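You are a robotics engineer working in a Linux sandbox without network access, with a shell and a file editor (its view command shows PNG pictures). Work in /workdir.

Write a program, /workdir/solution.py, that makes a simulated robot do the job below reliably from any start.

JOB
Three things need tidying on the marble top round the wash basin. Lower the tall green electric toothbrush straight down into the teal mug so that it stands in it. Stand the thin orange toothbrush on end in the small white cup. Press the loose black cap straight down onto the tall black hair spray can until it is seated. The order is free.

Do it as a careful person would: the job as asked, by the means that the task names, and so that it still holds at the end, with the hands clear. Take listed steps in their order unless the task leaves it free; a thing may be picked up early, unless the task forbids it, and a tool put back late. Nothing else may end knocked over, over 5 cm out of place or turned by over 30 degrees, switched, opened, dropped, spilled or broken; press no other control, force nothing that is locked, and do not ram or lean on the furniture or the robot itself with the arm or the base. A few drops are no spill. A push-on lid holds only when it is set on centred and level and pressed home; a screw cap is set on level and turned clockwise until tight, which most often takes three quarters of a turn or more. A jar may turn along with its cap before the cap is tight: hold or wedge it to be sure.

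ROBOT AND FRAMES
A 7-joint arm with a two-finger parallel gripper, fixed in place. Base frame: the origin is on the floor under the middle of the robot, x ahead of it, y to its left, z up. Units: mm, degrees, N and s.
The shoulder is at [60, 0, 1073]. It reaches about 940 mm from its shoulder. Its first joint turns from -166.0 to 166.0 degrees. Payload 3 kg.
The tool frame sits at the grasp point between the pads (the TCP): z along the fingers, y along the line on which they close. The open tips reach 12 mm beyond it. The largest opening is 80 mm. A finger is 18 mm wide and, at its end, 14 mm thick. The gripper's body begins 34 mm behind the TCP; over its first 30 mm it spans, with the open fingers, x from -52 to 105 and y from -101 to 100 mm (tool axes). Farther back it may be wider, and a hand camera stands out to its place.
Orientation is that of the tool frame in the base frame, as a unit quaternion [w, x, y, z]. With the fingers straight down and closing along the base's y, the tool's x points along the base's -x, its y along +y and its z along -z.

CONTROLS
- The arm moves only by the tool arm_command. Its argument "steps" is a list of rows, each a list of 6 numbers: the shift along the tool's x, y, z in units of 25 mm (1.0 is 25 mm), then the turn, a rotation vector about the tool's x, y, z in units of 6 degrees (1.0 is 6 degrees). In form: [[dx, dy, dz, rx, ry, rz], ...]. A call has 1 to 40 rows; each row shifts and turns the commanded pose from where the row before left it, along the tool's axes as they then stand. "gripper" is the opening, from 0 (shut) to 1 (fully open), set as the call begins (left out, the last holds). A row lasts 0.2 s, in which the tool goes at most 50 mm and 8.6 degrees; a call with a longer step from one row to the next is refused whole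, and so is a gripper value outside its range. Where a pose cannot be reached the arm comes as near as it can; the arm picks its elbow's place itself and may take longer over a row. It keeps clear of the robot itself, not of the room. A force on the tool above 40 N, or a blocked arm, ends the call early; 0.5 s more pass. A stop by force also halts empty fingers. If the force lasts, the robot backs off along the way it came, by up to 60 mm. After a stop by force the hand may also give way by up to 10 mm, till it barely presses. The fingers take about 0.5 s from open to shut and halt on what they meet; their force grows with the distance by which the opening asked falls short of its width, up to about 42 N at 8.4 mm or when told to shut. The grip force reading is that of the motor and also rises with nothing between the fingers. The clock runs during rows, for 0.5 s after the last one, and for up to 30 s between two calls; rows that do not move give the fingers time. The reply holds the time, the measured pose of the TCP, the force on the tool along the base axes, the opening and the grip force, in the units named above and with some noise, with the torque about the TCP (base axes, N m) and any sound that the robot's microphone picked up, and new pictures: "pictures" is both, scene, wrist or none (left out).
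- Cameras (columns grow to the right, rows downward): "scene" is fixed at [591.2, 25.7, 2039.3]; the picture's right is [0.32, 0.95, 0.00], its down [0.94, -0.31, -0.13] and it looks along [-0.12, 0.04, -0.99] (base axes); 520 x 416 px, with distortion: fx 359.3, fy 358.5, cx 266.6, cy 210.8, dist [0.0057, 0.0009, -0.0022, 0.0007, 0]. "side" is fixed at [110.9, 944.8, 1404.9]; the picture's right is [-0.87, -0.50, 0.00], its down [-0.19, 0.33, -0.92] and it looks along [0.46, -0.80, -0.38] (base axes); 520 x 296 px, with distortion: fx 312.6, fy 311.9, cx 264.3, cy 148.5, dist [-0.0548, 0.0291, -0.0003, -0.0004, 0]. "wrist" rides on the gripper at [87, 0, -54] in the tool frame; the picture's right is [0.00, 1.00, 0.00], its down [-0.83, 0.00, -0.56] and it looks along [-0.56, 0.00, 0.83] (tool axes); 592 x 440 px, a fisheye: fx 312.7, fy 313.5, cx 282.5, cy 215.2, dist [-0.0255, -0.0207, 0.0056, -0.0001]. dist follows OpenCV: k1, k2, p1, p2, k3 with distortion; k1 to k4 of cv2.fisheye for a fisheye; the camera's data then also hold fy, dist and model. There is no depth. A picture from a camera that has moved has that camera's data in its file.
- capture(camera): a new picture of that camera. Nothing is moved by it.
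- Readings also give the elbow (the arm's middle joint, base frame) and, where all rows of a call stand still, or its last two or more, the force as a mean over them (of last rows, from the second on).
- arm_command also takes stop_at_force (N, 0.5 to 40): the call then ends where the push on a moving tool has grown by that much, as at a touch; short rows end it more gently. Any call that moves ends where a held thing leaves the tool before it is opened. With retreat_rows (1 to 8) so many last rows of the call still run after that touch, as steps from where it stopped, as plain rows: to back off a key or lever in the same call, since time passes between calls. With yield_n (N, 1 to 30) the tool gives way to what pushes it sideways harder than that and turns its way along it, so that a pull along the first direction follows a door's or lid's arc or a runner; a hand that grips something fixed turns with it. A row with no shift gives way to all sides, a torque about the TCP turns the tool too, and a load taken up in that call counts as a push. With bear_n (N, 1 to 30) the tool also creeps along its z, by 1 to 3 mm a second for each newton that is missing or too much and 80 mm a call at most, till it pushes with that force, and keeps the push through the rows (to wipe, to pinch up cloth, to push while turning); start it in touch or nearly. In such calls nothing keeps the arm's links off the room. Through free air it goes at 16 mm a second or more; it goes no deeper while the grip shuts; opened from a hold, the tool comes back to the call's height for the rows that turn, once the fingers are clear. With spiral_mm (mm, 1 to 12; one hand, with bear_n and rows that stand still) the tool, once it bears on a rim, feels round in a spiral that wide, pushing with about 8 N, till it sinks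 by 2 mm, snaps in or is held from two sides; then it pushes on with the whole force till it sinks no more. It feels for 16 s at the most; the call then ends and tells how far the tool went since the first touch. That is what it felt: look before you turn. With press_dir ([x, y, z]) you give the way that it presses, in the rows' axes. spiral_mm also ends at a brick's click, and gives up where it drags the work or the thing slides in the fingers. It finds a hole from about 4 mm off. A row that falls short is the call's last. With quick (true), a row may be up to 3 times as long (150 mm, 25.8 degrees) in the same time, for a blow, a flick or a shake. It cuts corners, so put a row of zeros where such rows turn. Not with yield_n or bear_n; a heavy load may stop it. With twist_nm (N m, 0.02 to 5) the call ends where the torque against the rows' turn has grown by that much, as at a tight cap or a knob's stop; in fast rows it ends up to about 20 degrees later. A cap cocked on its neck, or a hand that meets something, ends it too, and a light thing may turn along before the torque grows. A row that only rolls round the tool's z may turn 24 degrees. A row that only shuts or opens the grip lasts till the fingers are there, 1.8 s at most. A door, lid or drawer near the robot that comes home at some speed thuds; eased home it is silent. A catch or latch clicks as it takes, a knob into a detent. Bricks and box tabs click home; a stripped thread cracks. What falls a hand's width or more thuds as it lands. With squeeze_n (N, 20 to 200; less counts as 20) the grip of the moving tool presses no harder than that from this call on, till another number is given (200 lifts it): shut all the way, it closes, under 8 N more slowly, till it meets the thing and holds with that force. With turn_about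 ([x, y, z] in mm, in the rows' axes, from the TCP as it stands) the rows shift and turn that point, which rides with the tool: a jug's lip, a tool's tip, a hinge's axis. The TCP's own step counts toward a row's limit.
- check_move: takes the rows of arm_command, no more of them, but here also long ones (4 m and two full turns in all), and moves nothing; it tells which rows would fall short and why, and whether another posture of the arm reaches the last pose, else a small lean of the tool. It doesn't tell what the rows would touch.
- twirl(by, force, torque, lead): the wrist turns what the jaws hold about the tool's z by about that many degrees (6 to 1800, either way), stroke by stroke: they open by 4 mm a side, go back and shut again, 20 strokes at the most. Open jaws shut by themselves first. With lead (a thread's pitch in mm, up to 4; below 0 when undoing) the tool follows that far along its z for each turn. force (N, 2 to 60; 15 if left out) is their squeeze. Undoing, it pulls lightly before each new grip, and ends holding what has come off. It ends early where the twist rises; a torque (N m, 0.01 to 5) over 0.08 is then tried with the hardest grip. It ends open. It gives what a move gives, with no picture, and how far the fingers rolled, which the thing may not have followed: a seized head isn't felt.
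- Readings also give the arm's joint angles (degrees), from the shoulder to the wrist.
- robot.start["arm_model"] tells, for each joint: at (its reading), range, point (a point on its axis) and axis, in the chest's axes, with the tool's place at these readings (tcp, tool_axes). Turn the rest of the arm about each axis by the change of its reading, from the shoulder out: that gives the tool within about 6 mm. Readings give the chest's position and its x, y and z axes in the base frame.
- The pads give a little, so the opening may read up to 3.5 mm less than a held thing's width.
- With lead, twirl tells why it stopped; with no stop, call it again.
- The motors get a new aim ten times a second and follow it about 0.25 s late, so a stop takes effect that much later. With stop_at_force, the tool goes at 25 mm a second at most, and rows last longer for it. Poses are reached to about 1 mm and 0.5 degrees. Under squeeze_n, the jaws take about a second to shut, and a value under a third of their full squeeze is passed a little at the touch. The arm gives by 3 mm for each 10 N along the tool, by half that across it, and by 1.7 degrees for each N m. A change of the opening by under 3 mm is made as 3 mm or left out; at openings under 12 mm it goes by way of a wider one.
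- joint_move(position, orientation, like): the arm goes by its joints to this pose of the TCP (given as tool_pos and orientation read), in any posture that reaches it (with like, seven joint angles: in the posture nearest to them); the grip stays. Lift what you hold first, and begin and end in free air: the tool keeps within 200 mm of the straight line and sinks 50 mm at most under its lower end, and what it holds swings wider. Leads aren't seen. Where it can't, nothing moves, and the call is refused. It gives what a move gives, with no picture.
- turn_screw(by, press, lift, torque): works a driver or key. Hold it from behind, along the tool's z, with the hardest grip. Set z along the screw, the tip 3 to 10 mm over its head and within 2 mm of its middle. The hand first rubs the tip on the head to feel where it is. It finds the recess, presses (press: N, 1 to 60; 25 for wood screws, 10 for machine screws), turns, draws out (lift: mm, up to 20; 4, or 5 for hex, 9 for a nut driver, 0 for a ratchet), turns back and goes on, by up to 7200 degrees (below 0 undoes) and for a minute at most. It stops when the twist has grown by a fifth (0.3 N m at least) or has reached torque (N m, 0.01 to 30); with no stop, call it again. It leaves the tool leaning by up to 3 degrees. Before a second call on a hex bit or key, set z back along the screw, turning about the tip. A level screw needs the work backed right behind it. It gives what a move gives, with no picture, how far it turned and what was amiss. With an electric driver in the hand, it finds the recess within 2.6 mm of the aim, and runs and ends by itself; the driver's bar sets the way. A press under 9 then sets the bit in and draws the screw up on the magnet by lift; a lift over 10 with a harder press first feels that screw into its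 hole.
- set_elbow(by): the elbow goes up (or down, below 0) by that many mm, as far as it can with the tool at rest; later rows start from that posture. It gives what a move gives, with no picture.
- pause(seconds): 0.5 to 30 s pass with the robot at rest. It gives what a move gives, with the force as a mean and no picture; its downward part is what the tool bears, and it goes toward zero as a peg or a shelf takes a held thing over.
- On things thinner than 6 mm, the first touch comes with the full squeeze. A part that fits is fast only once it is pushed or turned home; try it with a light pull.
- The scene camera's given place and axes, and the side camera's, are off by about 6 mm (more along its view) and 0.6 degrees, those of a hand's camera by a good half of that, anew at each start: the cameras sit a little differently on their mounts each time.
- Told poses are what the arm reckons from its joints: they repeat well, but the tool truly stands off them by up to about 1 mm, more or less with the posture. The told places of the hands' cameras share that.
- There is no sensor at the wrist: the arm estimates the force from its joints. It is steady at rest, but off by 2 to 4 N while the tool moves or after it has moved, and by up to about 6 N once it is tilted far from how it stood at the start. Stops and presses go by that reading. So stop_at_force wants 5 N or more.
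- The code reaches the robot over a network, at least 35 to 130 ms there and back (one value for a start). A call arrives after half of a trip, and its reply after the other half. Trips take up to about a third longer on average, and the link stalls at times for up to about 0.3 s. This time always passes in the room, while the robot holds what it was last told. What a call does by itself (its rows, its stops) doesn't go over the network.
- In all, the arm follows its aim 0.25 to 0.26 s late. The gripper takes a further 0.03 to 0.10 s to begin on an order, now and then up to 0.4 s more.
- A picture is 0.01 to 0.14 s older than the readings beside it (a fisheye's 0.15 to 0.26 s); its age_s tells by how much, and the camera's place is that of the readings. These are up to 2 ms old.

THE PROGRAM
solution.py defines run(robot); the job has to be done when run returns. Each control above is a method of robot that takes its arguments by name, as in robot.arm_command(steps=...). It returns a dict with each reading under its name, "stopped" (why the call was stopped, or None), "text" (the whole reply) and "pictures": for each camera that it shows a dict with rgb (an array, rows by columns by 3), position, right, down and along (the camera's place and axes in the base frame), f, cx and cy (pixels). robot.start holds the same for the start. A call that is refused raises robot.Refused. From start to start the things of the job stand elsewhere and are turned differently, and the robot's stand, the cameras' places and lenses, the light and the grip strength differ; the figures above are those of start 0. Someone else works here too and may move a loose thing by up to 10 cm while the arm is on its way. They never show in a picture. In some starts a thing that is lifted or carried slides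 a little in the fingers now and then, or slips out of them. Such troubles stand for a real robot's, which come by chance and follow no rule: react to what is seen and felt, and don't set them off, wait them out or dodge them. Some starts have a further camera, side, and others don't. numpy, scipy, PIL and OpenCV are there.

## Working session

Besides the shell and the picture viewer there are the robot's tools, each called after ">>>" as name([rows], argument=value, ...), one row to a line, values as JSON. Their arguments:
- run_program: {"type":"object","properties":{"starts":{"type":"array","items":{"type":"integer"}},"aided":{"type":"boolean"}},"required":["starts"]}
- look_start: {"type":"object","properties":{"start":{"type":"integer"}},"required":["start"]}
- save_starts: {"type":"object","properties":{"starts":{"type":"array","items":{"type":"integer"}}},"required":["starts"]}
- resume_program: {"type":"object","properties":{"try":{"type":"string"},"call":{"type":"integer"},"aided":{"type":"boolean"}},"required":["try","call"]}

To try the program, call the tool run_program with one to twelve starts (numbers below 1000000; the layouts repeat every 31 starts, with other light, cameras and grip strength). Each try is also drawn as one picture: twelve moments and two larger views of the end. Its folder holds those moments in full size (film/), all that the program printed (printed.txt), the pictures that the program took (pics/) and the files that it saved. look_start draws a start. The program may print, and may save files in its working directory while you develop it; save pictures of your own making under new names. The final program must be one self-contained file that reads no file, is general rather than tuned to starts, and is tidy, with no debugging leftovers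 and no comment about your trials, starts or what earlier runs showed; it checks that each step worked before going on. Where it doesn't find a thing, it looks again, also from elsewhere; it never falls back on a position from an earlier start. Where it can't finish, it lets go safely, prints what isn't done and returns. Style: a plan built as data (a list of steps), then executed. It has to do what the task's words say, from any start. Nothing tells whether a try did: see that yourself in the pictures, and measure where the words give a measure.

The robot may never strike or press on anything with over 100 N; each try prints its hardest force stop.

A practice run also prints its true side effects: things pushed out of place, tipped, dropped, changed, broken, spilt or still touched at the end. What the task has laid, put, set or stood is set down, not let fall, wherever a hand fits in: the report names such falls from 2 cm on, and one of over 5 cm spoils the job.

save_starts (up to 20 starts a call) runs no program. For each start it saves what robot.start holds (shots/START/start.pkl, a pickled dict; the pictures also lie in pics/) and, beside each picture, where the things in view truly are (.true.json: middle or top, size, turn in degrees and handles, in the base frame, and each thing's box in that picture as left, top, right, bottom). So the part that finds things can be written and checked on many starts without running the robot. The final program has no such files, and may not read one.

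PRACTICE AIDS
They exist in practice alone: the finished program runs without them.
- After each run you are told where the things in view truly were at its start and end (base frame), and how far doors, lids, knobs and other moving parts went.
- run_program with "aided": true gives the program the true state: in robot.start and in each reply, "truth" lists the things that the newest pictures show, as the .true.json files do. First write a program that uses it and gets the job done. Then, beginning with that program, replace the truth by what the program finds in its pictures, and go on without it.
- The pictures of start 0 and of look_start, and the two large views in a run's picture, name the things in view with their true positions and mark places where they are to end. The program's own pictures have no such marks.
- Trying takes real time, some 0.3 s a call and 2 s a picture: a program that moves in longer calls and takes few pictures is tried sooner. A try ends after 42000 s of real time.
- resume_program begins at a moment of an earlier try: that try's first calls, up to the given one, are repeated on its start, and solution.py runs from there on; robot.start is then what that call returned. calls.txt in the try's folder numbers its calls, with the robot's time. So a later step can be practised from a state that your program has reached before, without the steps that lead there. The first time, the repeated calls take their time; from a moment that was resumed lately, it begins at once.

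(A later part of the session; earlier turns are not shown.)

View /workdir/tmp/m_scene0.jpg

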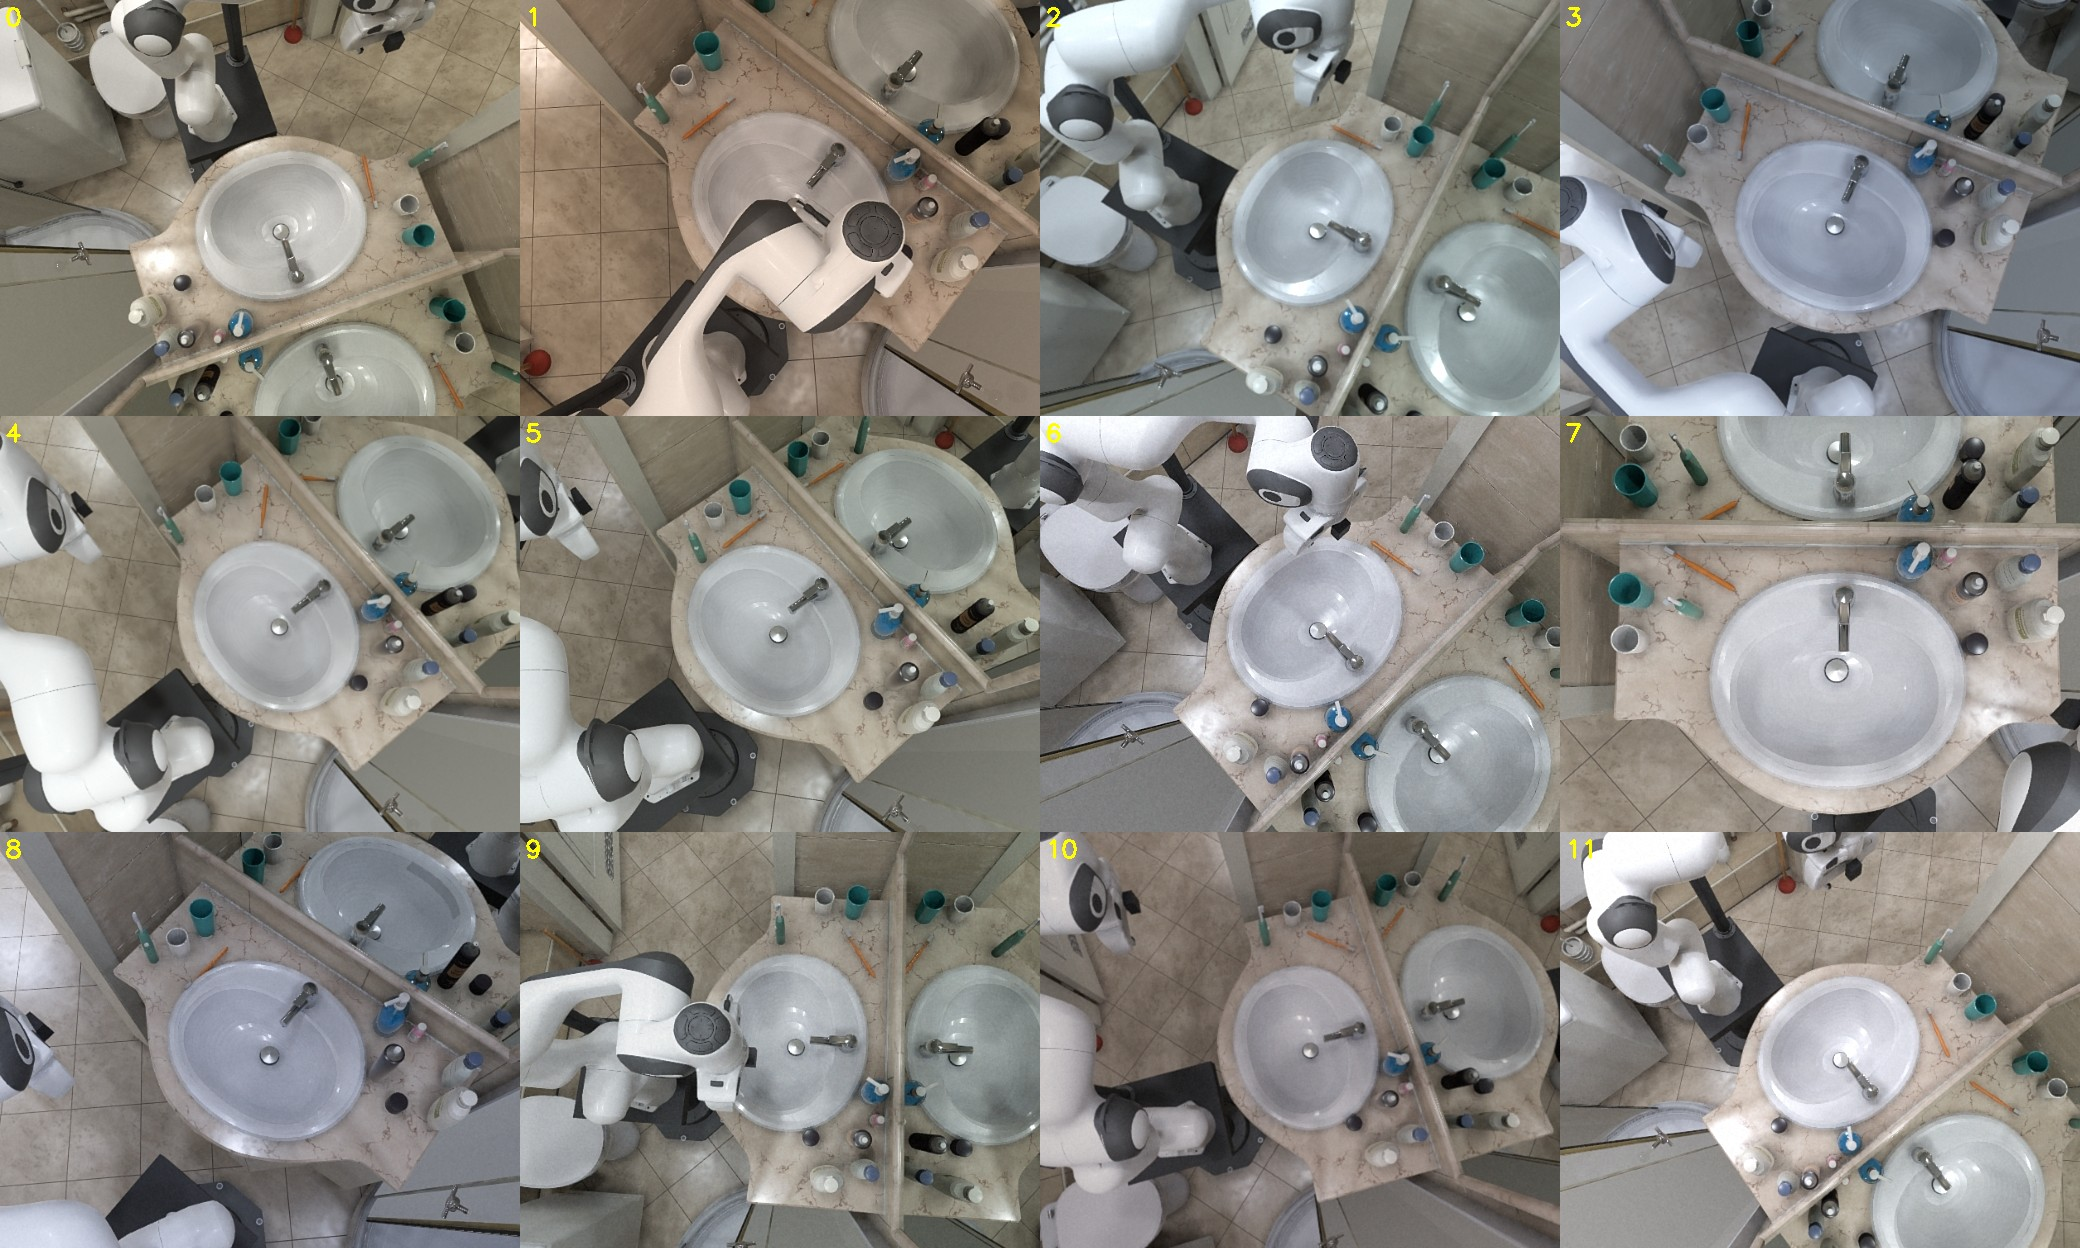

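View /workdir/tmp/m_wrist1.jpg

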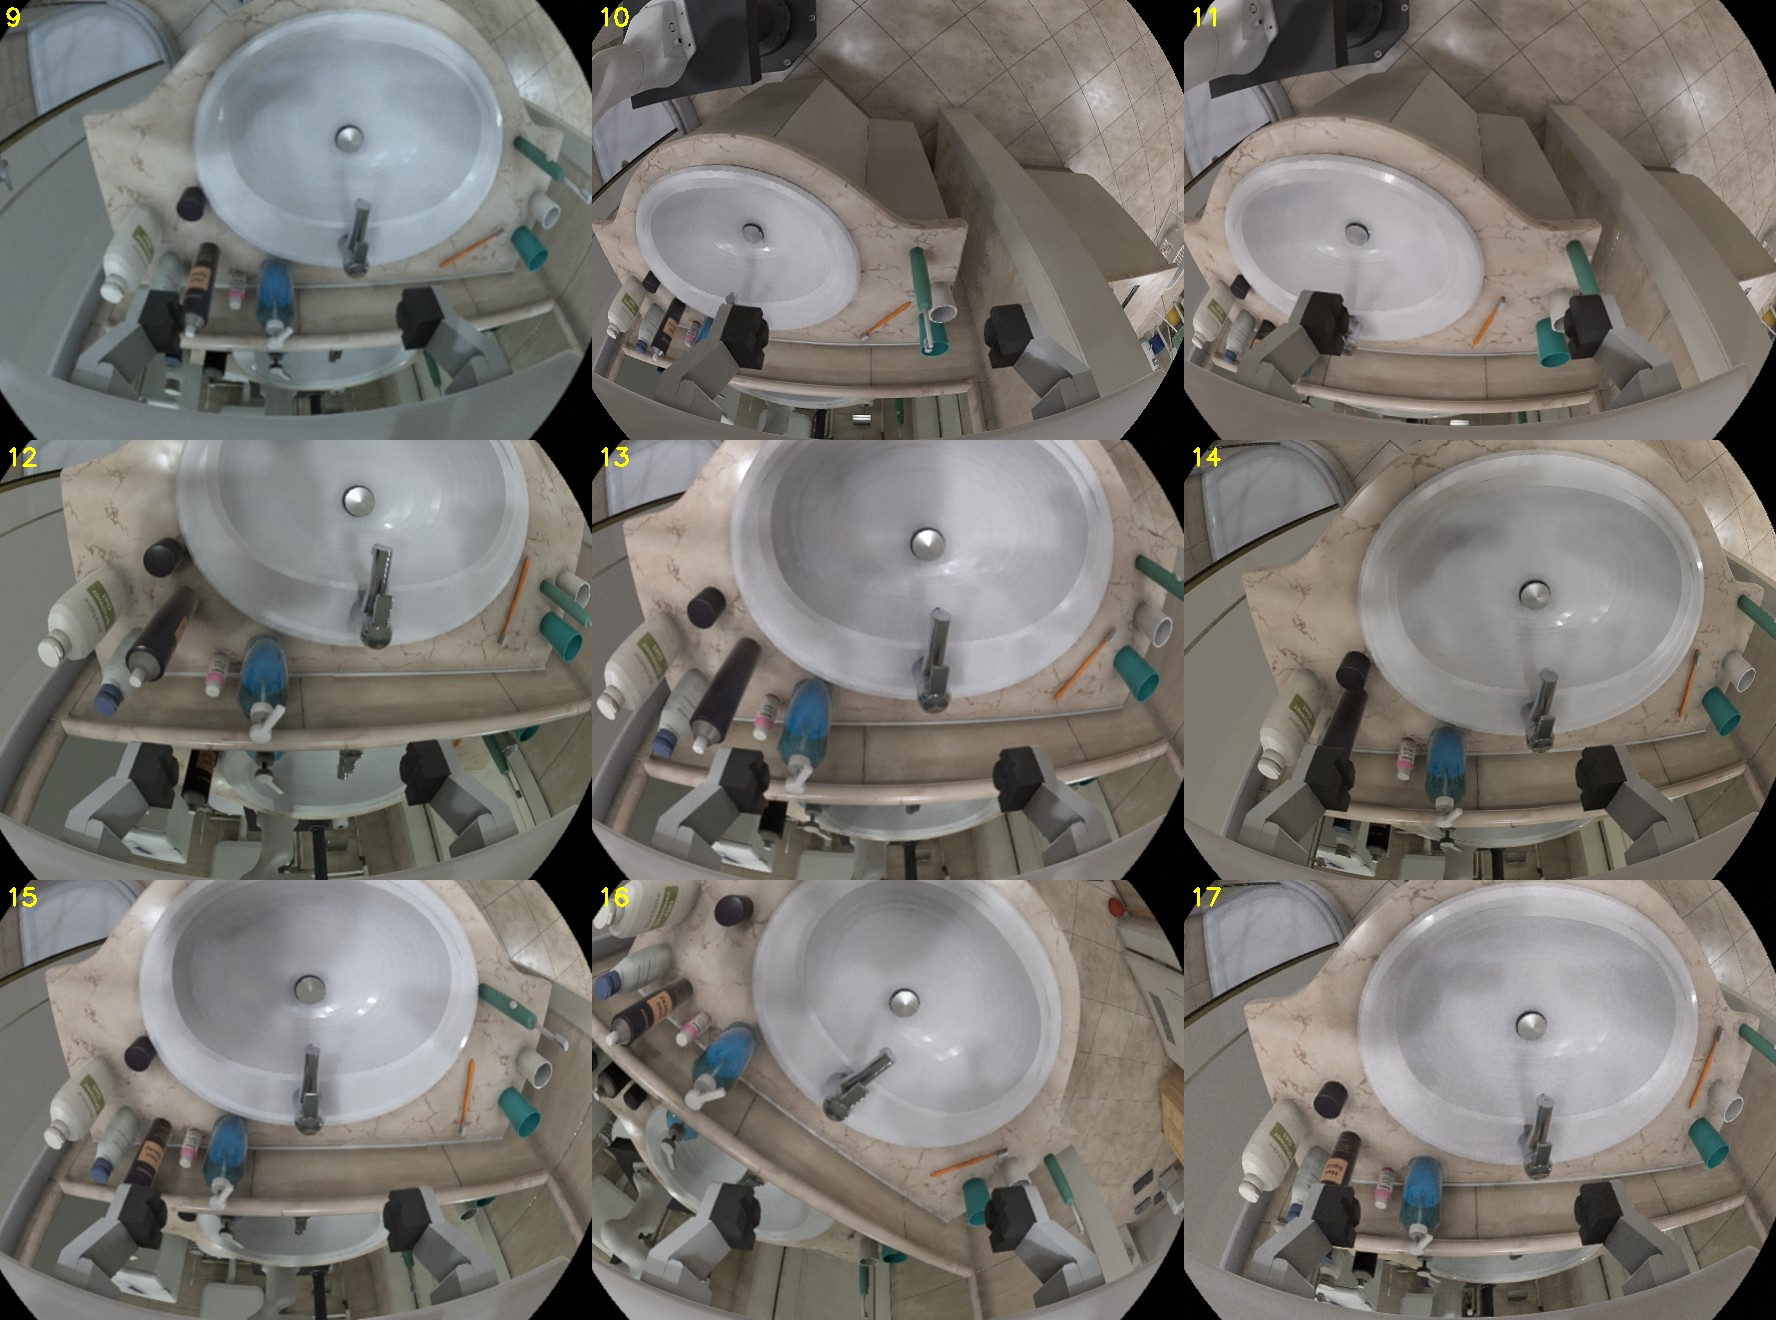

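```bash
cd /workdir; python3 -c "
import pickle,numpy as np,cv2
ims=[]
for s in (1,2,6,7,12,13,16,19,27):
    d=pickle.load(open(f'shots/{s}/start.pkl','rb'))
    im=d['pictures']['side']['rgb'][:,:,::-1].copy()
    cv2.putText(im,str(s),(5,25),0,0.8,(0,255,255),2)
    ims.append(im)
cv2.imwrite(f'tmp/m_side.jpg',np.vstack([np.hstack(ims[i*3:i*3+3]) for i in range(3)]),[1,92])
"
```

```text
(no output)
```

View /workdir/tmp/m_side.jpg

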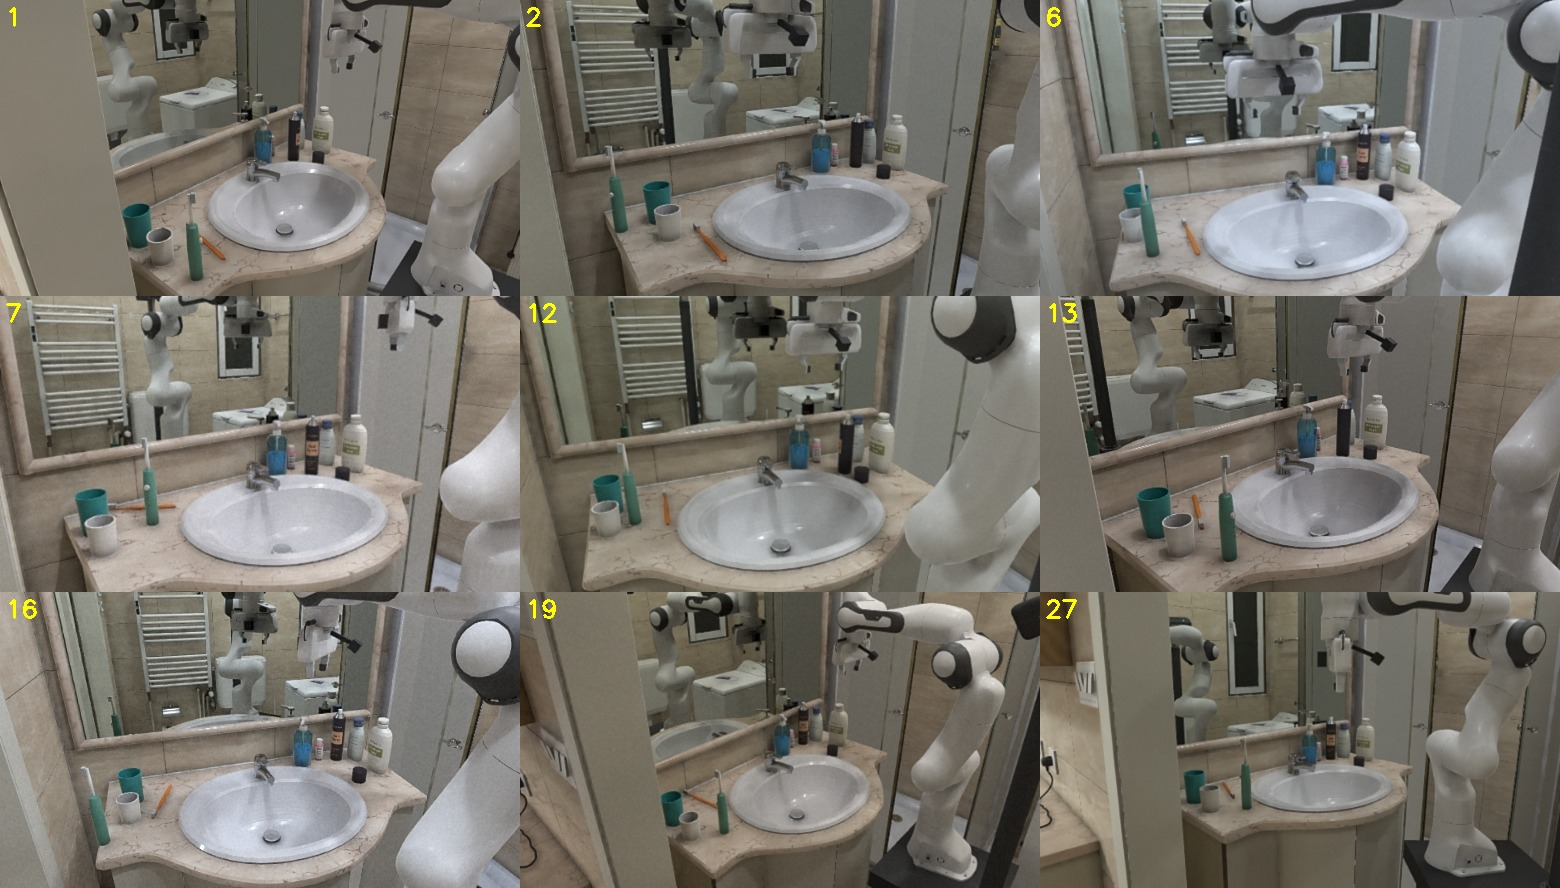

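```bash
cd /workdir; mkdir -p dev; cat > dev/lib.py <<'E'
import pickle,json,glob,numpy as np,cv2
class Cam:
    def __init__(s,p):
        s.rgb=p.get('rgb'); s.pos=np.array(p['position'],float)
        R=np.array([p['right'],p['down'],p['along']],float)
        u,_,vt=np.linalg.svd(R); s.R=u@vt
        s.fx=p['f'];s.fy=p.get('fy',p['f']);s.cx=p['cx'];s.cy=p['cy']
        s.k=np.array(p.get('dist',[0]*5),float); s.fish=p.get('model')=='fisheye'
    def project(s,P):
        q=(np.asarray(P,float)-s.pos)@s.R.T
        x,y,z=q[...,0],q[...,1],q[...,2]
        k=s.k
        if s.fish:
            r=np.hypot(x,y)+1e-9; t=np.arctan2(r,z); t2=t*t
            d=t*(1+t2*(k[0]+t2*(k[1]+t2*(k[2]+t2*k[3]))))/r
            a,b=x*d,y*d
        else:
            z=np.maximum(z,1e-3);x=x/z;y=y/z;r2=x*x+y*y
            g=1+r2*(k[0]+r2*(k[1]+r2*k[4]))
            a=x*g+2*k[2]*x*y+k[3]*(r2+2*x*x); b=y*g+k[2]*(r2+2*y*y)+2*k[3]*x*y
        return np.stack([s.fx*a+s.cx,s.fy*b+s.cy],-1)
    def ray(s,uv):
        uv=np.asarray(uv,float); a=(uv[...,0]-s.cx)/s.fx;b=(uv[...,1]-s.cy)/s.fy;k=s.k
        if s.fish:
            td=np.hypot(a,b)+1e-9;t=td.copy()
            for _ in range(8):
                t2=t*t;t=td/(1+t2*(k[0]+t2*(k[1]+t2*(k[2]+t2*k[3]))))
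            q=np.stack([a/td*np.sin(t),b/td*np.sin(t),np.cos(t)],-1)
        else:
            x,y=a.copy(),b.copy()
            for _ in range(8):
                r2=x*x+y*y;g=1+r2*(k[0]+r2*(k[1]+r2*k[4]))
                x,y=(a-2*k[2]*x*y-k[3]*(r2+2*x*x))/g,(b-k[2]*(r2+2*y*y)-2*k[3]*x*y)/g
            q=np.stack([x,y,np.ones_like(x)],-1);q/=np.linalg.norm(q,axis=-1,keepdims=True)
        return q@s.R
    def on_z(s,uv,z):
        d=s.ray(uv);return s.pos+d*((z-s.pos[2])/d[...,2])[...,None]
    def sample(s,P,img=None):
        uv=s.project(P).astype(np.float32)
        return cv2.remap(s.rgb if img is None else img,uv[...,0],uv[...,1],cv2.INTER_CUBIC)
def start(s): return pickle.load(open(f'/workdir/shots/{s}/start.pkl','rb'))
def truth(s):
    th={}
    for q in (s%31,s%31+31,s):
      for f in glob.glob(f'/workdir/shots/{q}/pics/*.true.json'):
        for t in json.load(open(f))['things']: th[t['name']]=t
    return th
def loadpic(png):
    p=json.load(open(png[:-4]+'.json'));p['rgb']=cv2.imread(png)[:,:,::-1].copy();return p
def save(fn,rgb): cv2.imwrite(fn,np.ascontiguousarray(rgb[:,:,::-1]))
E
cat > dev/top.py <<'E'
from lib import *
ims=[]
for s in (2,6,9,13,31,34):
    d=start(s);t=truth(s);tap=np.array(t['basin tap lever']['centre'])
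    c=Cam(d['pictures']['scene'])
    X,Y=np.meshgrid(np.arange(250,-550,-1.5),np.arange(750,-650,-1.5),indexing='ij')
    im=c.sample(np.stack([X+tap[0],Y+tap[1],X*0+880],-1)).copy()
    for x in range(200,-550,-100):
        r=int((250-x)/1.5);im[r,::4]=(255,255,0);cv2.putText(im,str(x),(0,r),0,.45,(255,255,0),1)
    for y in range(700,-650,-100):
        r=int((750-y)/1.5);im[::4,r]=(255,255,0);cv2.putText(im,str(y),(r,12),0,.45,(255,255,0),1)
    ims.append(im)
save('../tmp/top.png',np.vstack([np.hstack(ims[i:i+2]) for i in (0,2,4)]))
E
cd dev; python3 top.py
```

```text
(no output)
```

View /workdir/tmp/top.png

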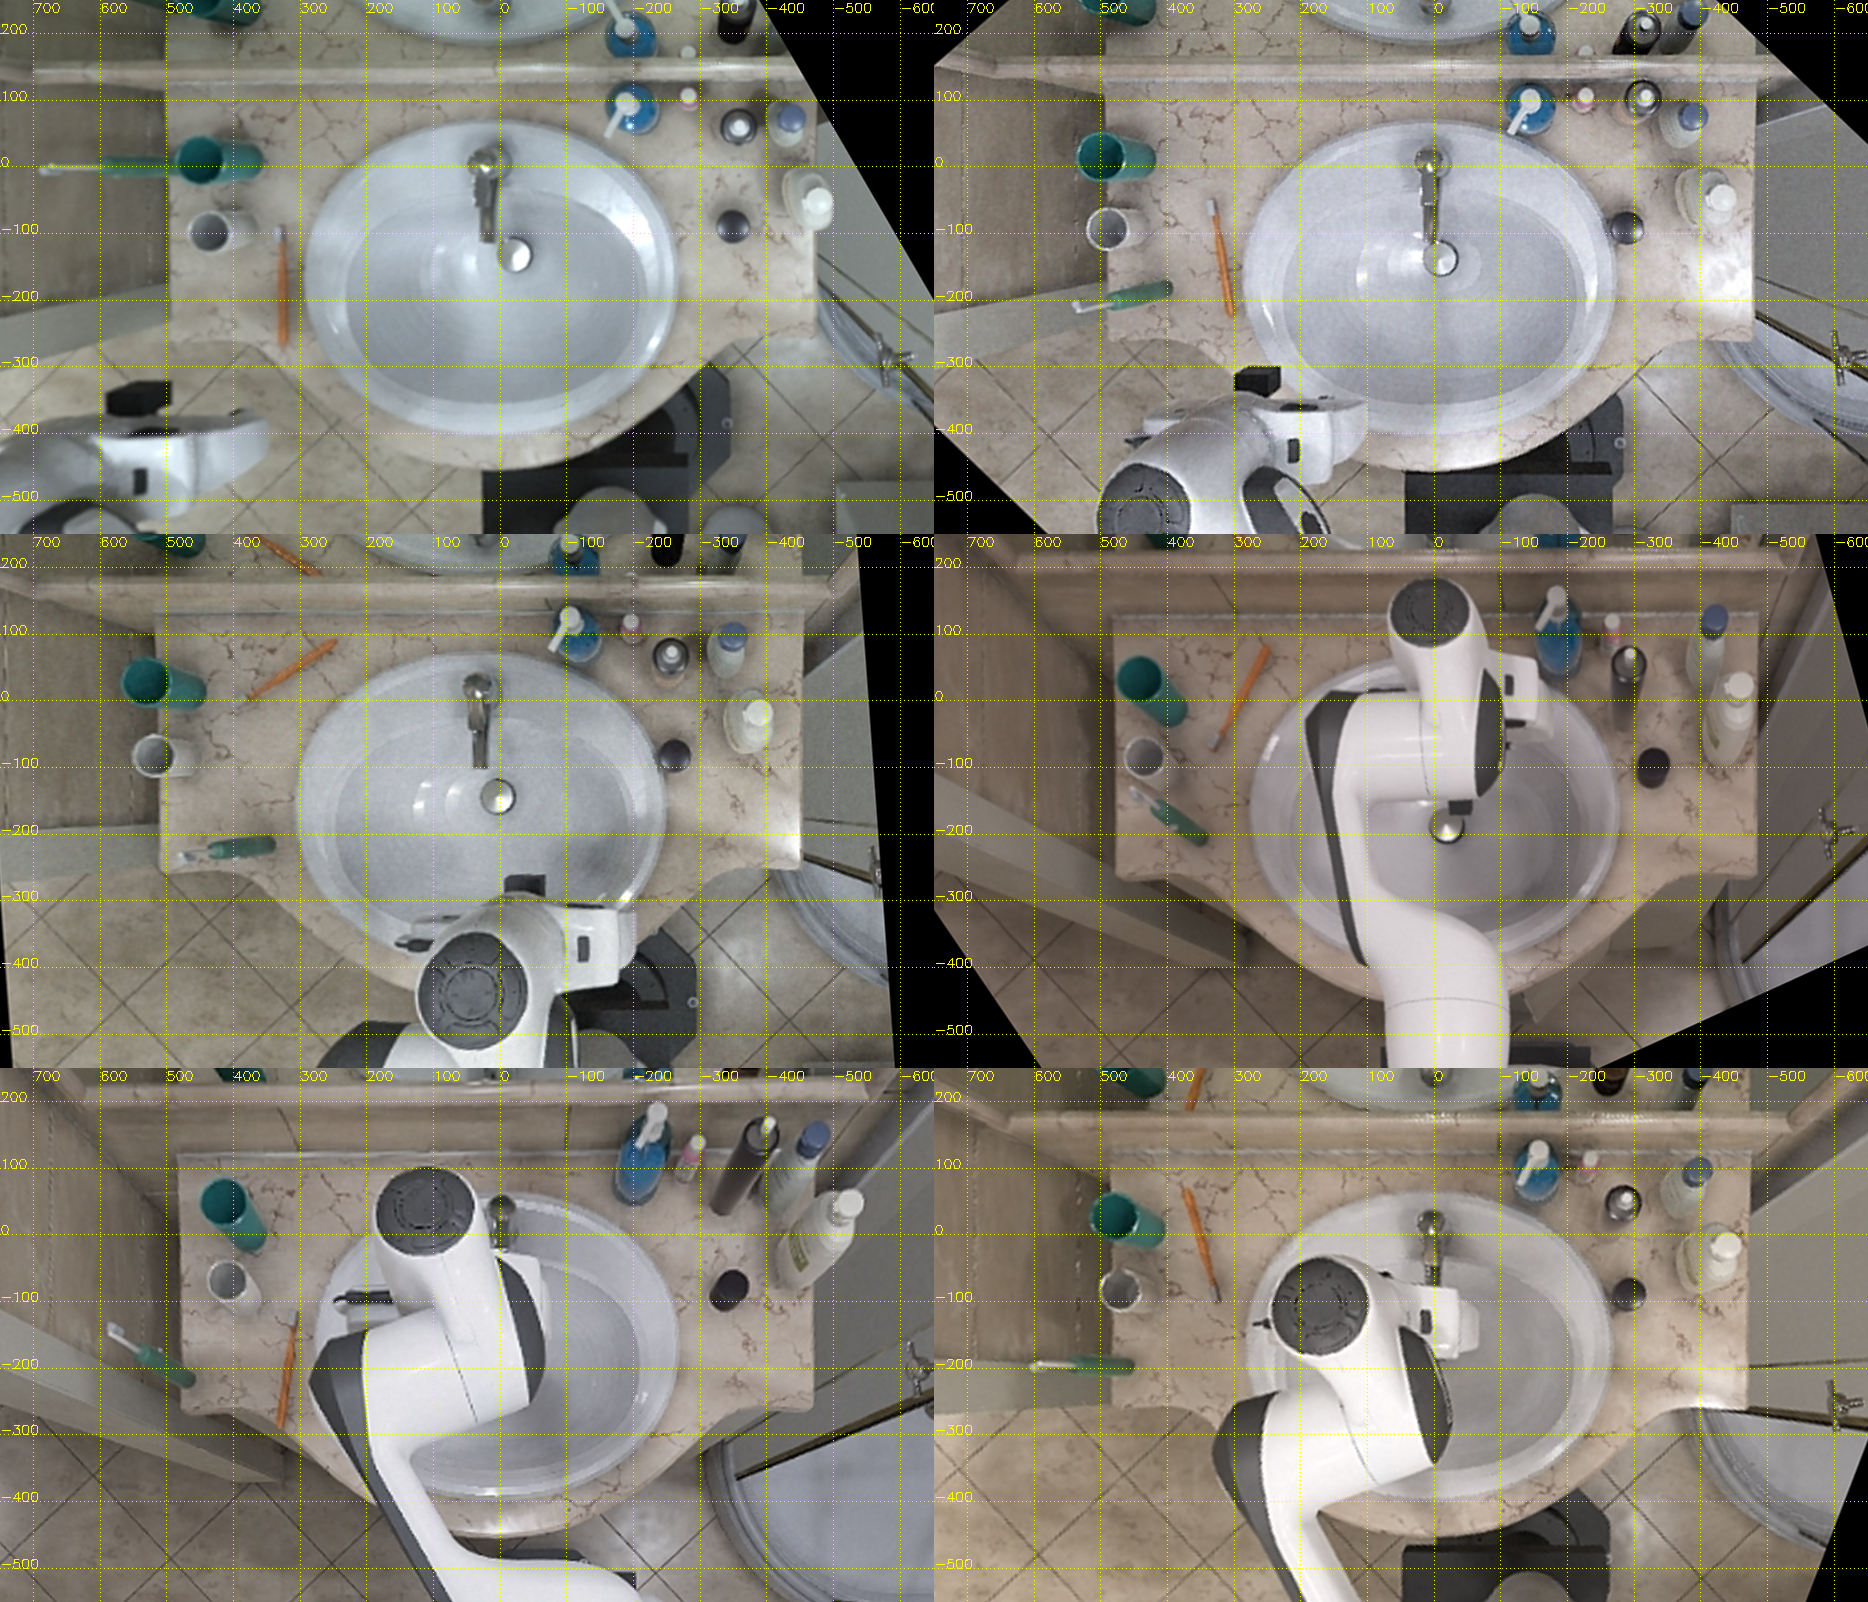

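```bash
cd /workdir; cat > dev/explore_head.py <<'E'
import numpy as np, pickle
from scipy.spatial.transform import Rotation as Rot
def Rq(q): return Rot.from_quat([q[1],q[2],q[3],q[0]]).as_matrix()
def qR(R):
    q=Rot.from_matrix(R).as_quat(); return [float(q[3]),float(q[0]),float(q[1]),float(q[2])]
def frame(az,tilt,flip=False):
    R=Rot.from_euler('ZY',[az,-tilt],degrees=True).as_matrix()@np.diag([-1.,1,-1])
    return R@np.diag([-1.,-1,1]) if flip else R
class A:
    def __init__(s,r): s.r=r; s.st=r.start; s.log=[]
    def note(s,tag,o):
        s.st=o; print(tag,o['tool_pos'],np.round(o['orientation'],3),o.get('joint angles'),o.get('elbow'),o['ft_force'],o['grip_width'],o['stopped']); return o
    def jm(s,p,R,like=None):
        try:
            kw={} if like is None else {'like':like}
            return s.note('jm',s.r.joint_move(position=[float(v) for v in p],orientation=qR(R),**kw))
        except s.r.Refused as e: print('refused',p,e)
    def line(s,p,R,step=40,**kw):
        p0=np.array(s.st['tool_pos']);R0=Rq(s.st['orientation']);p=np.array(p,float)
        rv=Rot.from_matrix(R0.T@R).as_rotvec()
        n=int(max(1,np.ceil(np.linalg.norm(p-p0)/step),np.ceil(np.degrees(np.linalg.norm(rv))/8)))
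        rows=[]
        for i in range(n):
            Ri=R0@Rot.from_rotvec(rv*i/n).as_matrix()
            rows.append([float(v) for v in np.r_[Ri.T@(p-p0)/n/25,np.degrees(rv)/n/6]])
        o=s.note('line',s.r.arm_command(steps=rows,**kw))
        print('   err',np.round(np.array(o['tool_pos'])-p,1),np.round(np.degrees(Rot.from_matrix(Rq(o['orientation']).T@R).as_rotvec()),1))
        return o
    def cap(s,*cams):
        for c in cams:
            o=s.r.capture(camera=c); s.log.append((c,{k:v for k,v in o.items()},s.st['tool_pos'],s.st['orientation']))
        return o
    def done(s): pickle.dump(s.log,open('log.pkl','wb'))
E
cat dev/explore_head.py > solution.py; cat >> solution.py <<'E'
def run(robot):
    a=A(robot)
    a.line([400,95,1300],frame(0,0)); o=a.cap('wrist','scene'); print(o['text'],list(o))
    print(robot.check_move(steps=[[0,0,-2,0,0,0],[-30,0,0,0,0,0]])['text'])
    a.line([450,300,1200],frame(20,0)); a.cap('wrist')
    a.line([500,400,1160],frame(30,15)); a.cap('wrist')
    a.line([400,350,1250],frame(70,40)); a.cap('wrist')
    a.line([300,250,1250],frame(40,50)); a.cap('wrist')
    a.line([520,-150,1150],frame(0,0)); a.cap('wrist')
    a.line([620,-150,1150],frame(-20,10)); a.cap('wrist')
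    a.line([450,-100,1200],frame(-50,40)); a.cap('wrist')
    a.line([560,95,1250],frame(0,45)); a.cap('wrist','side')
    a.line([560,30,1650],frame(0,90)); a.cap('scene','side')
    R=frame(0,90)
    for k in (1,2):
        a.line([560,30,1650],R@Rot.from_euler('z',-90*k,degrees=True).as_matrix()); a.cap('scene','side')
    a.line([450,200,1250],frame(30,50,True)); a.cap('wrist','scene')
    a.line([480,350,1080],frame(40,60,True)); a.cap('wrist','side')
    a.line([600,0,1130],frame(-45,55,True)); a.cap('wrist','side')
    a.line([600,95,1250],frame(0,80,True),gripper=0); a.cap('wrist','side')
    a.done()
E
```

```text
(no output)
```

>>> run_program(starts=[0], aided=true)

```text
start 0: the program ran to its end; ended at 40 s after 42 calls; force stops 0; side effects: none; picture: runs/003_start0/film.png
truly, at the start (base frame, mm): electric toothbrush middle [458.0, 577.0, 989.0], turned 78.0 degrees; toothbrush middle [470.0, 420.0, 889.0], turned -8.0 degrees; rinsing cup top [580.0, 487.0, 884.0], turned 180.0 degrees; hair spray can middle [723.0, -241.0, 979.0], turned 90.0 degrees
truly, at the end (base frame, mm): electric toothbrush middle [458.0, 577.0, 989.0], turned 78.0 degrees; tooth mug top [680.0, 482.0, 884.0], turned 180.0 degrees; toothbrush middle [470.0, 420.0, 889.0], turned -8.0 degrees; rinsing cup top [580.0, 487.0, 884.0], turned 180.0 degrees; hair spray can middle [723.0, -241.0, 979.0], turned 90.0 degrees; basin tap lever middle [666.0, 95.0, 957.0], turned to -0.0 degrees (shut 0.0, open 28.0); soap dispenser pump middle [739.0, -100.0, 1057.0], slid to -0.0 (shut 0.0, open 14.0); soap dispenser middle [748.0, -105.0, 956.0], turned -120.0 degrees; mini rose water bottle cap middle [765.0, -181.0, 957.0], turned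 -110.0 degrees
truly, parts that move: basin tap lever turns from 0 (shut) to 28 (open) degrees: -0 at the start, -0 to -0 on the way, -0 at the end; extractor fan switch turns from -7 (shut) to 7 (open) degrees: -7 at the start, -7 to -7 on the way, -7 at the end; electric toothbrush button slides from 0 (shut) to 2 (open) mm: -0 at the start, -0 to -0 on the way, -0 at the end; shower gel flip cap turns from 0 (shut) to 130 (open) degrees: -0 at the start, -0 to -0 on the way, -0 at the end; soap dispenser pump slides from 0 (shut) to 14 (open) mm: -0 at the start, -0 to -0 on the way, -0 at the end; shampoo flip cap turns from 0 (shut) to 130 (open) degrees: -0 at the start, -0 to -0 on the way, -0 at the end; shower wall-side door turns from 0 (shut) to 36 (open) degrees: 31 at the start, 31 to 31 on the way, 31 at the end
.767  0.197] [81.5, -38.9, -33.2, 137.7, -9.3, 38.2, -17.6] [83.1, -150.1, 1362.0] [2.6, -1.7, -1.2] 80.0 None
   err [-0.4 -0.8 -1.6] [0.2 0.1 0.4]
line [299.3, 251.1, 1249.9] [ 0.399 -0.309  0.852  0.142] [52.3, -66.8, -3.7, 162.2, -18.8, 36.1, 19.7] [-93.9, -206.9, 1273.2] [2.1, -0.8, -2.0] 80.0 None
   err [-0.7  1.1 -0.1] [-0.4  0.1  0. ]
line [519.9, -150.8, 1150.7] [-0.002  0.     1.     0.   ] [42.8, -24.2, -52.8, 121.0, -19.8, 75.3, -2.1] [43.0, -104.9, 1381.9] [2.6, -1.4, -1.5] 80.0 None
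   err [-0.1 -0.8  0.7] [ 0.  -0.2  0. ]
line [620.5, -149.3, 1149.2] [ 0.086  0.173  0.981 -0.016] [45.6, -4.8, -58.6, 112.5, -6.2, 60.2, 9.3] [122.0, -38.0, 1391.1] [1.5, -1.9, -1.0] 80.0 None
   err [ 0.5  0.7 -0.8] [-0.1  0.   0. ]
line [449.4, -100.2, 1200.2] [ 0.314  0.4    0.849 -0.144] [18.9, -47.9, -18.0, 148.7, -53.0, 61.2, 74.2] [-104.1, -83.2, 1342.8] [2.3, -2.5, -1.9] 80.0 None
   err [-0.6 -0.2  0.2] [ 0.1  0.4 -0.5]
line [559.3, 95.2, 1250.5] [ 0.38  -0.002  0.925  0.004] [44.0, -34.1, -27.8, 136.7, -44.7, 36.2, 42.1] [2.9, -109.1, 1376.1] [0.7, -2.5, -1.0] 80.0 None
   err [-0.7  0.2  0.5] [ 0.5 -0.3  0. ]
line [560.9, 31.6, 1649.0] [ 0.706  0.001  0.708 -0.001] [43.8, -29.4, -27.5, 97.7, -54.4, 23.9, 38.1] [20.0, -91.2, 1384.0] [4.3, -2.4, -1.0] 80.0 None
   err [ 0.9  1.6 -1. ] [-0.2 -0.2 -0. ]
line [560.7, 30.3, 1650.9] [-0.497  0.502 -0.498  0.503] [58.1, -33.6, -34.0, 96.3, -66.6, 29.9, -47.5] [37.0, -123.9, 1373.9] [1.4, -1.1, -1.4] 80.0 None
   err [0.7 0.3 0.9] [-0.  -0.1  0.6]
line [559.7, 29.3, 1648.6] [-0.003  0.708  0.     0.706] [67.0, -37.6, -36.7, 96.2, -74.2, 35.0, -134.5] [51.0, -148.1, 1364.0] [2.4, -3.1, -1.2] 80.0 None
   err [-0.3 -0.7 -1.4] [-0.2  0.2 -0.2]
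line [450.2, 200.7, 1250.0] [-0.109  0.874  0.235  0.411] [72.6, -58.0, -37.3, 148.3, -59.9, 40.4, -141.5] [38.0, -237.9, 1296.1] [0.3, -1.5, -0.9] 80.0 None
   err [0.2 0.7 0. ] [ 0.1 -0.3  0.1]
line [479.7, 350.3, 1080.4] [-0.171  0.814  0.296  0.469] [106.3, -24.7, -71.2, 136.3, -134.7, 12.5, -66.5] [165.0, -80.9, 1370.9] [1.2, -1.8, -2.2] 80.0 None
   err [-0.3  0.3  0.4] [-0.   0.1 -0. ]
line [599.1, -0.5, 1129.8] [ 0.176  0.82  -0.34   0.425] [66.8, -24.7, -51.5, 135.8, -84.6, 61.7, -74.2] [85.9, -104.1, 1382.0] [2.9, -2.2, -0.6] 80.0 None
   err [-0.9 -0.5 -0.2] [ 0.   0.2 -0. ]
line [600.8, 95.8, 1249.7] [0.002 0.767 0.002 0.641] [67.6, -39.9, -50.3, 137.2, -127.2, 34.2, -75.9] [57.0, -174.1, 1349.1] [3.0, -2.0, -2.1] 0.0 None
   err [ 0.8  0.8 -0.3] [0.  0.2 0.3]
```

```bash
cd /workdir; ls runs/003_start0 runs/003_start0/pics | head -80; head -c 2500 runs/003_start0/printed.txt; head -8 runs/003_start0/calls.txt
```

```text
runs/003_start0:
calls.txt
film
film.png
log.pkl
pics
printed.txt
solution.py

runs/003_start0/pics:
000_scene.json
000_scene.png
000_side.json
000_side.png
000_wrist.json
000_wrist.png
002_wrist.json
002_wrist.png
003_scene.json
003_scene.png
006_wrist.json
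006_wrist.png
008_wrist.json
008_wrist.png
011_wrist.json
011_wrist.png
013_wrist.json
013_wrist.png
015_wrist.json
015_wrist.png
018_wrist.json
018_wrist.png
020_wrist.json
020_wrist.png
022_wrist.json
022_wrist.png
023_side.json
023_side.png
026_scene.json
026_scene.png
027_side.json
027_side.png
029_scene.json
029_scene.png
030_side.json
030_side.png
032_scene.json
032_scene.png
033_side.json
033_side.png
035_wrist.json
035_wrist.png
036_scene.json
036_scene.png
038_wrist.json
038_wrist.png
039_side.json
039_side.png
042_wrist.json
042_wrist.png
043_side.json
043_side.png
045_wrist.json
045_wrist.png
046_side.json
046_side.png
line [399.8, 95.3, 1299.8] [-0.001 -0.001  1.     0.002] [59.4, -40.2, -26.8, 116.5, -17.0, 100.1, 35.2] [17.1, -146.0, 1362.0] [2.3, -0.9, -1.8] 80.0 None
   err [-0.2  0.3 -0.2] [ 0.2 -0.1  0.1]
taken ['stopped', 'text', 'taken', 'truth', 'pictures']
would fall short: row 2 (row 2: the arm is stretched; short by 478.0 mm and 0.0 degrees; no clear posture reaches the last pose from here)
line [451.5, 299.2, 1199.2] [-0.001 -0.173  0.985 -0.002] [71.0, -14.4, -29.7, 113.3, -7.4, 79.6, 23.5] [95.9, -22.0, 1397.0] [0.5, -2.5, 0.0] 80.0 None
   err [ 1.5 -0.8 -0.8] [-0.2 -0.2 -0.1]
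line [499.5, 399.9, 1160.8] [ 0.125 -0.254  0.958  0.034] [71.9, -2.9, -28.2, 112.5, -5.8, 55.7, 16.4] [115.0, 41.0, 1392.0] [0.8, -1.0, -2.4] 80.0 None
   err [-0.5 -0.1  0.8] [ 0.  -0.1 -0.3]
line [399.6, 349.2, 1248.4] [ 0.281 -0.542  0.767  0.197] [81.5, -38.9, -33.2, 137.7, -9.3, 38.2, -17.6] [83.1, -150.1, 1362.0] [2.6, -1.7, -1.2] 80.0 None
   err [-0.4 -0.8 -1.6] [0.2 0.1 0.4]
line [299.3, 251.1, 1249.9] [ 0.399 -0.309  0.852  0.142] [52.3, -66.8, -3.7, 162.2, -18.8, 36.1, 19.7] [-93.9, -206.9, 1273.2] [2.1, -0.8, -2.0] 80.0 None
   err [-0.7  1.1 -0.1] [-0.4  0.1  0. ]
line [519.9, -150.8, 1150.7] [-0.002  0.     1.     0.   ] [42.8, -24.2, -52.8, 121.0, -19.8, 75.3, -2.1] [43.0, -104.9, 1381.9] [2.6, -1.4, -1.5] 80.0 None
   err [-0.1 -0.8  0.7] [ 0.  -0.2  0. ]
line [620.5, -149.3, 1149.2] [ 0.086  0.173  0.981 -0.016] [45.6, -4.8, -58.6, 112.5, -6.2, 60.2, 9.3] [122.0, -38.0, 1391.1] [1.5, -1.9, -1.0] 80.0 None
   err [ 0.5  0.7 -0.8] [-0.1  0.   0. ]
line [449.4, -100.2, 1200.2] [ 0.314  0.4    0.849 -0.144] [18.9, -47.9, -18.0, 148.7, -53.0, 61.2, 74.2] [-104.1, -83.2, 1342.8] [2.3, -2.5, -1.9] 80.0 None
   err [-0.6 -0.2  0.2] [ 0.1  0.4 -0.5]
line [559.3, 95.2, 1250.5] [ 0.38  -0.002  0.925  0.004] [44.0, -34.1, -27.8, 136.7, -44.7, 36.2, 42.1] [2.9, -109.1, 1376.1] [0.7, -2.5, -1.0] 80.0 None
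   err [-0.7  0.2  0.5] [ 0.5 -0.3  0. ]
line [560.9, 31.6, 1649.0] [ 0.706  0.001  0.708 -0.001] [43.8, -29.4, -27.5, 97.7, -54.4, 23.9, 38.1] [20.0, -91.2, 1384.0] [4.3, -2.4, -1.0] 80.0 None
   err [ 0.9  1.6 -1. ] [-0.2 -0.2 -0. ]
line [560.7, 30.3, 1650.9] [-0.497  0.502 -0.498  0.503] [58.1, -33.6, -34.0, 96.3, -66.6, 29.9, -47.5] [37.0, -123.9, 1373.9] [1.4, -1.1, -1.4] 80.0 None
   err [0.7 0.3 0.9] [-0.  -0.1  0.6]
line [559.7, 29.3, 1648.6] [-0.003  0.708  0.     0.706] [67.0, -37.6, -36.7, 96.2, -74.2, 35.0, -134.5] [51.0, -148.1, 1364.0] [2.4, -3.1, -1.2] 80.0 None1 2.8 s arm_command
2 2.9 s capture
3 3.0 s capture
4 3.1 s check_move
5 5.0 s arm_command
6 5.1 s capture
7 6.3 s arm_command
8 6.4 s capture
```

View /workdir/runs/003_start0/film.png

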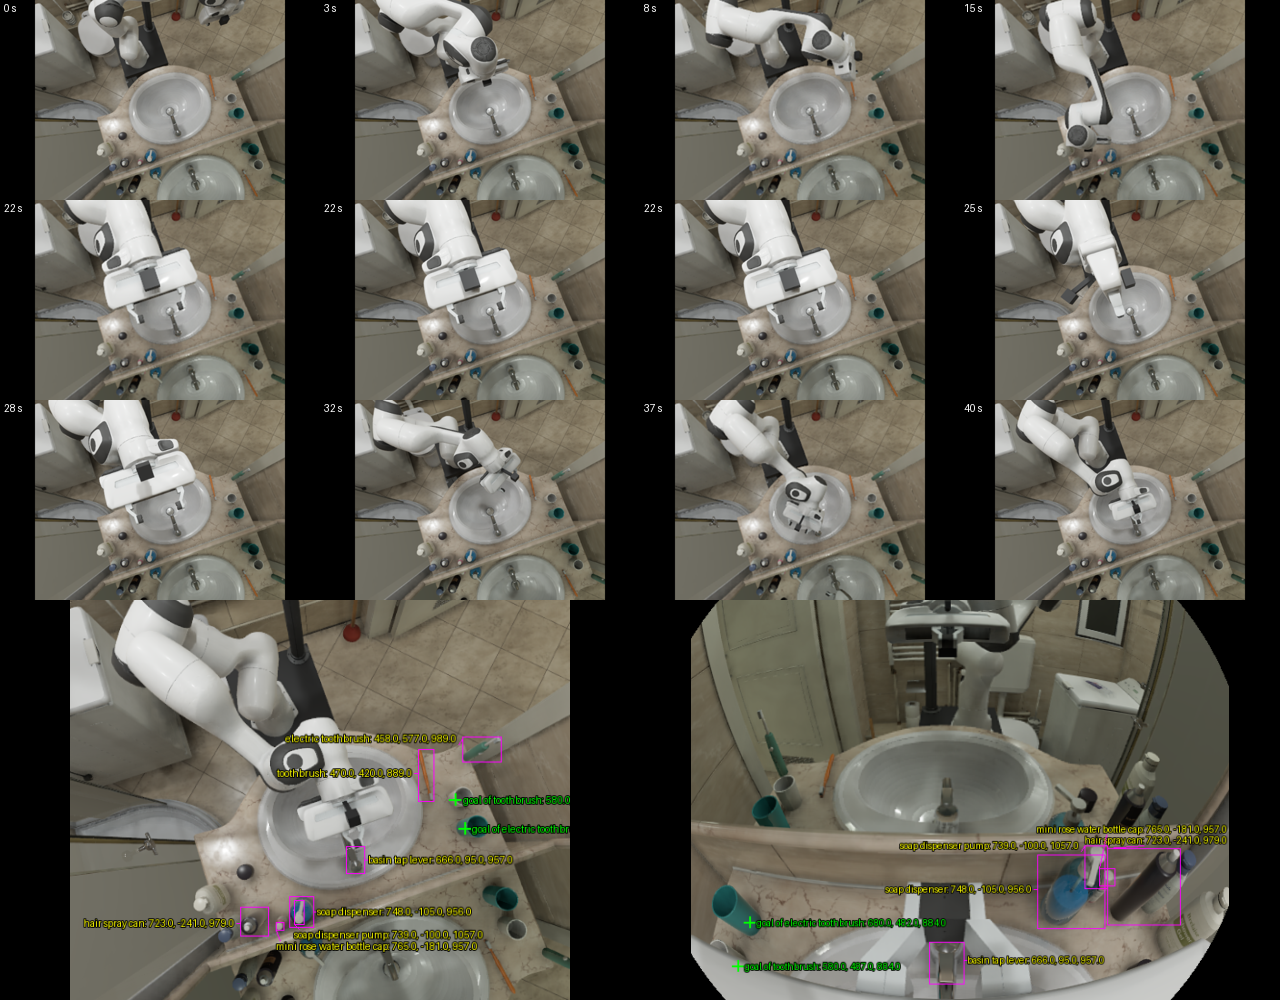

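```bash
cd /workdir/runs/003_start0/pics; python3 -c "
import cv2,numpy as np
L=['002','006','008','011','013','015','018','020','022','035','038','042']
ims=[cv2.putText(cv2.imread(l+'_wrist.png'),l,(5,25),0,.8,(0,255,255),2) for l in L]
cv2.imwrite('/workdir/tmp/a.jpg',np.vstack([np.hstack(ims[i:i+3]) for i in (0,3,6,9)]),[1,92])
import sys;sys.path.insert(0,'/workdir/dev')
from lib import *
import pickle
from scipy.spatial.transform import Rotation as Rot
log=pickle.load(open('../log.pkl','rb'))
out=[]
for c,o,p,q in log:
    if c=='scene' and p[2]>1600:
        R=Rot.from_quat([q[1],q[2],q[3],q[0]]).as_matrix();cam=Cam(o['pictures']['scene'])
        ax=0 if abs(R[2,0])<.5 else 1
        U,Z=np.meshgrid(np.arange(-150,150,.5),np.arange(-260,40,.5))
        im=cam.sample(np.array(p)+U[...,None]*R[:,ax]+Z[...,None]*R[:,2]).copy()
        for v in range(-150,150,50): im[::4,(v+150)*2]=(255,255,0);cv2.putText(im,'xy'[ax]+str(v),((v+150)*2,12),0,.45,(255,255,0),1)
        for v in range(-250,40,50): im[(v+260)*2,::4]=(255,255,0);cv2.putText(im,str(v),(0,(v+260)*2),0,.45,(255,255,0),1)
        out.append(im)
save('/workdir/tmp/b.png',np.hstack(out))
"
```

```text
(no output)
```

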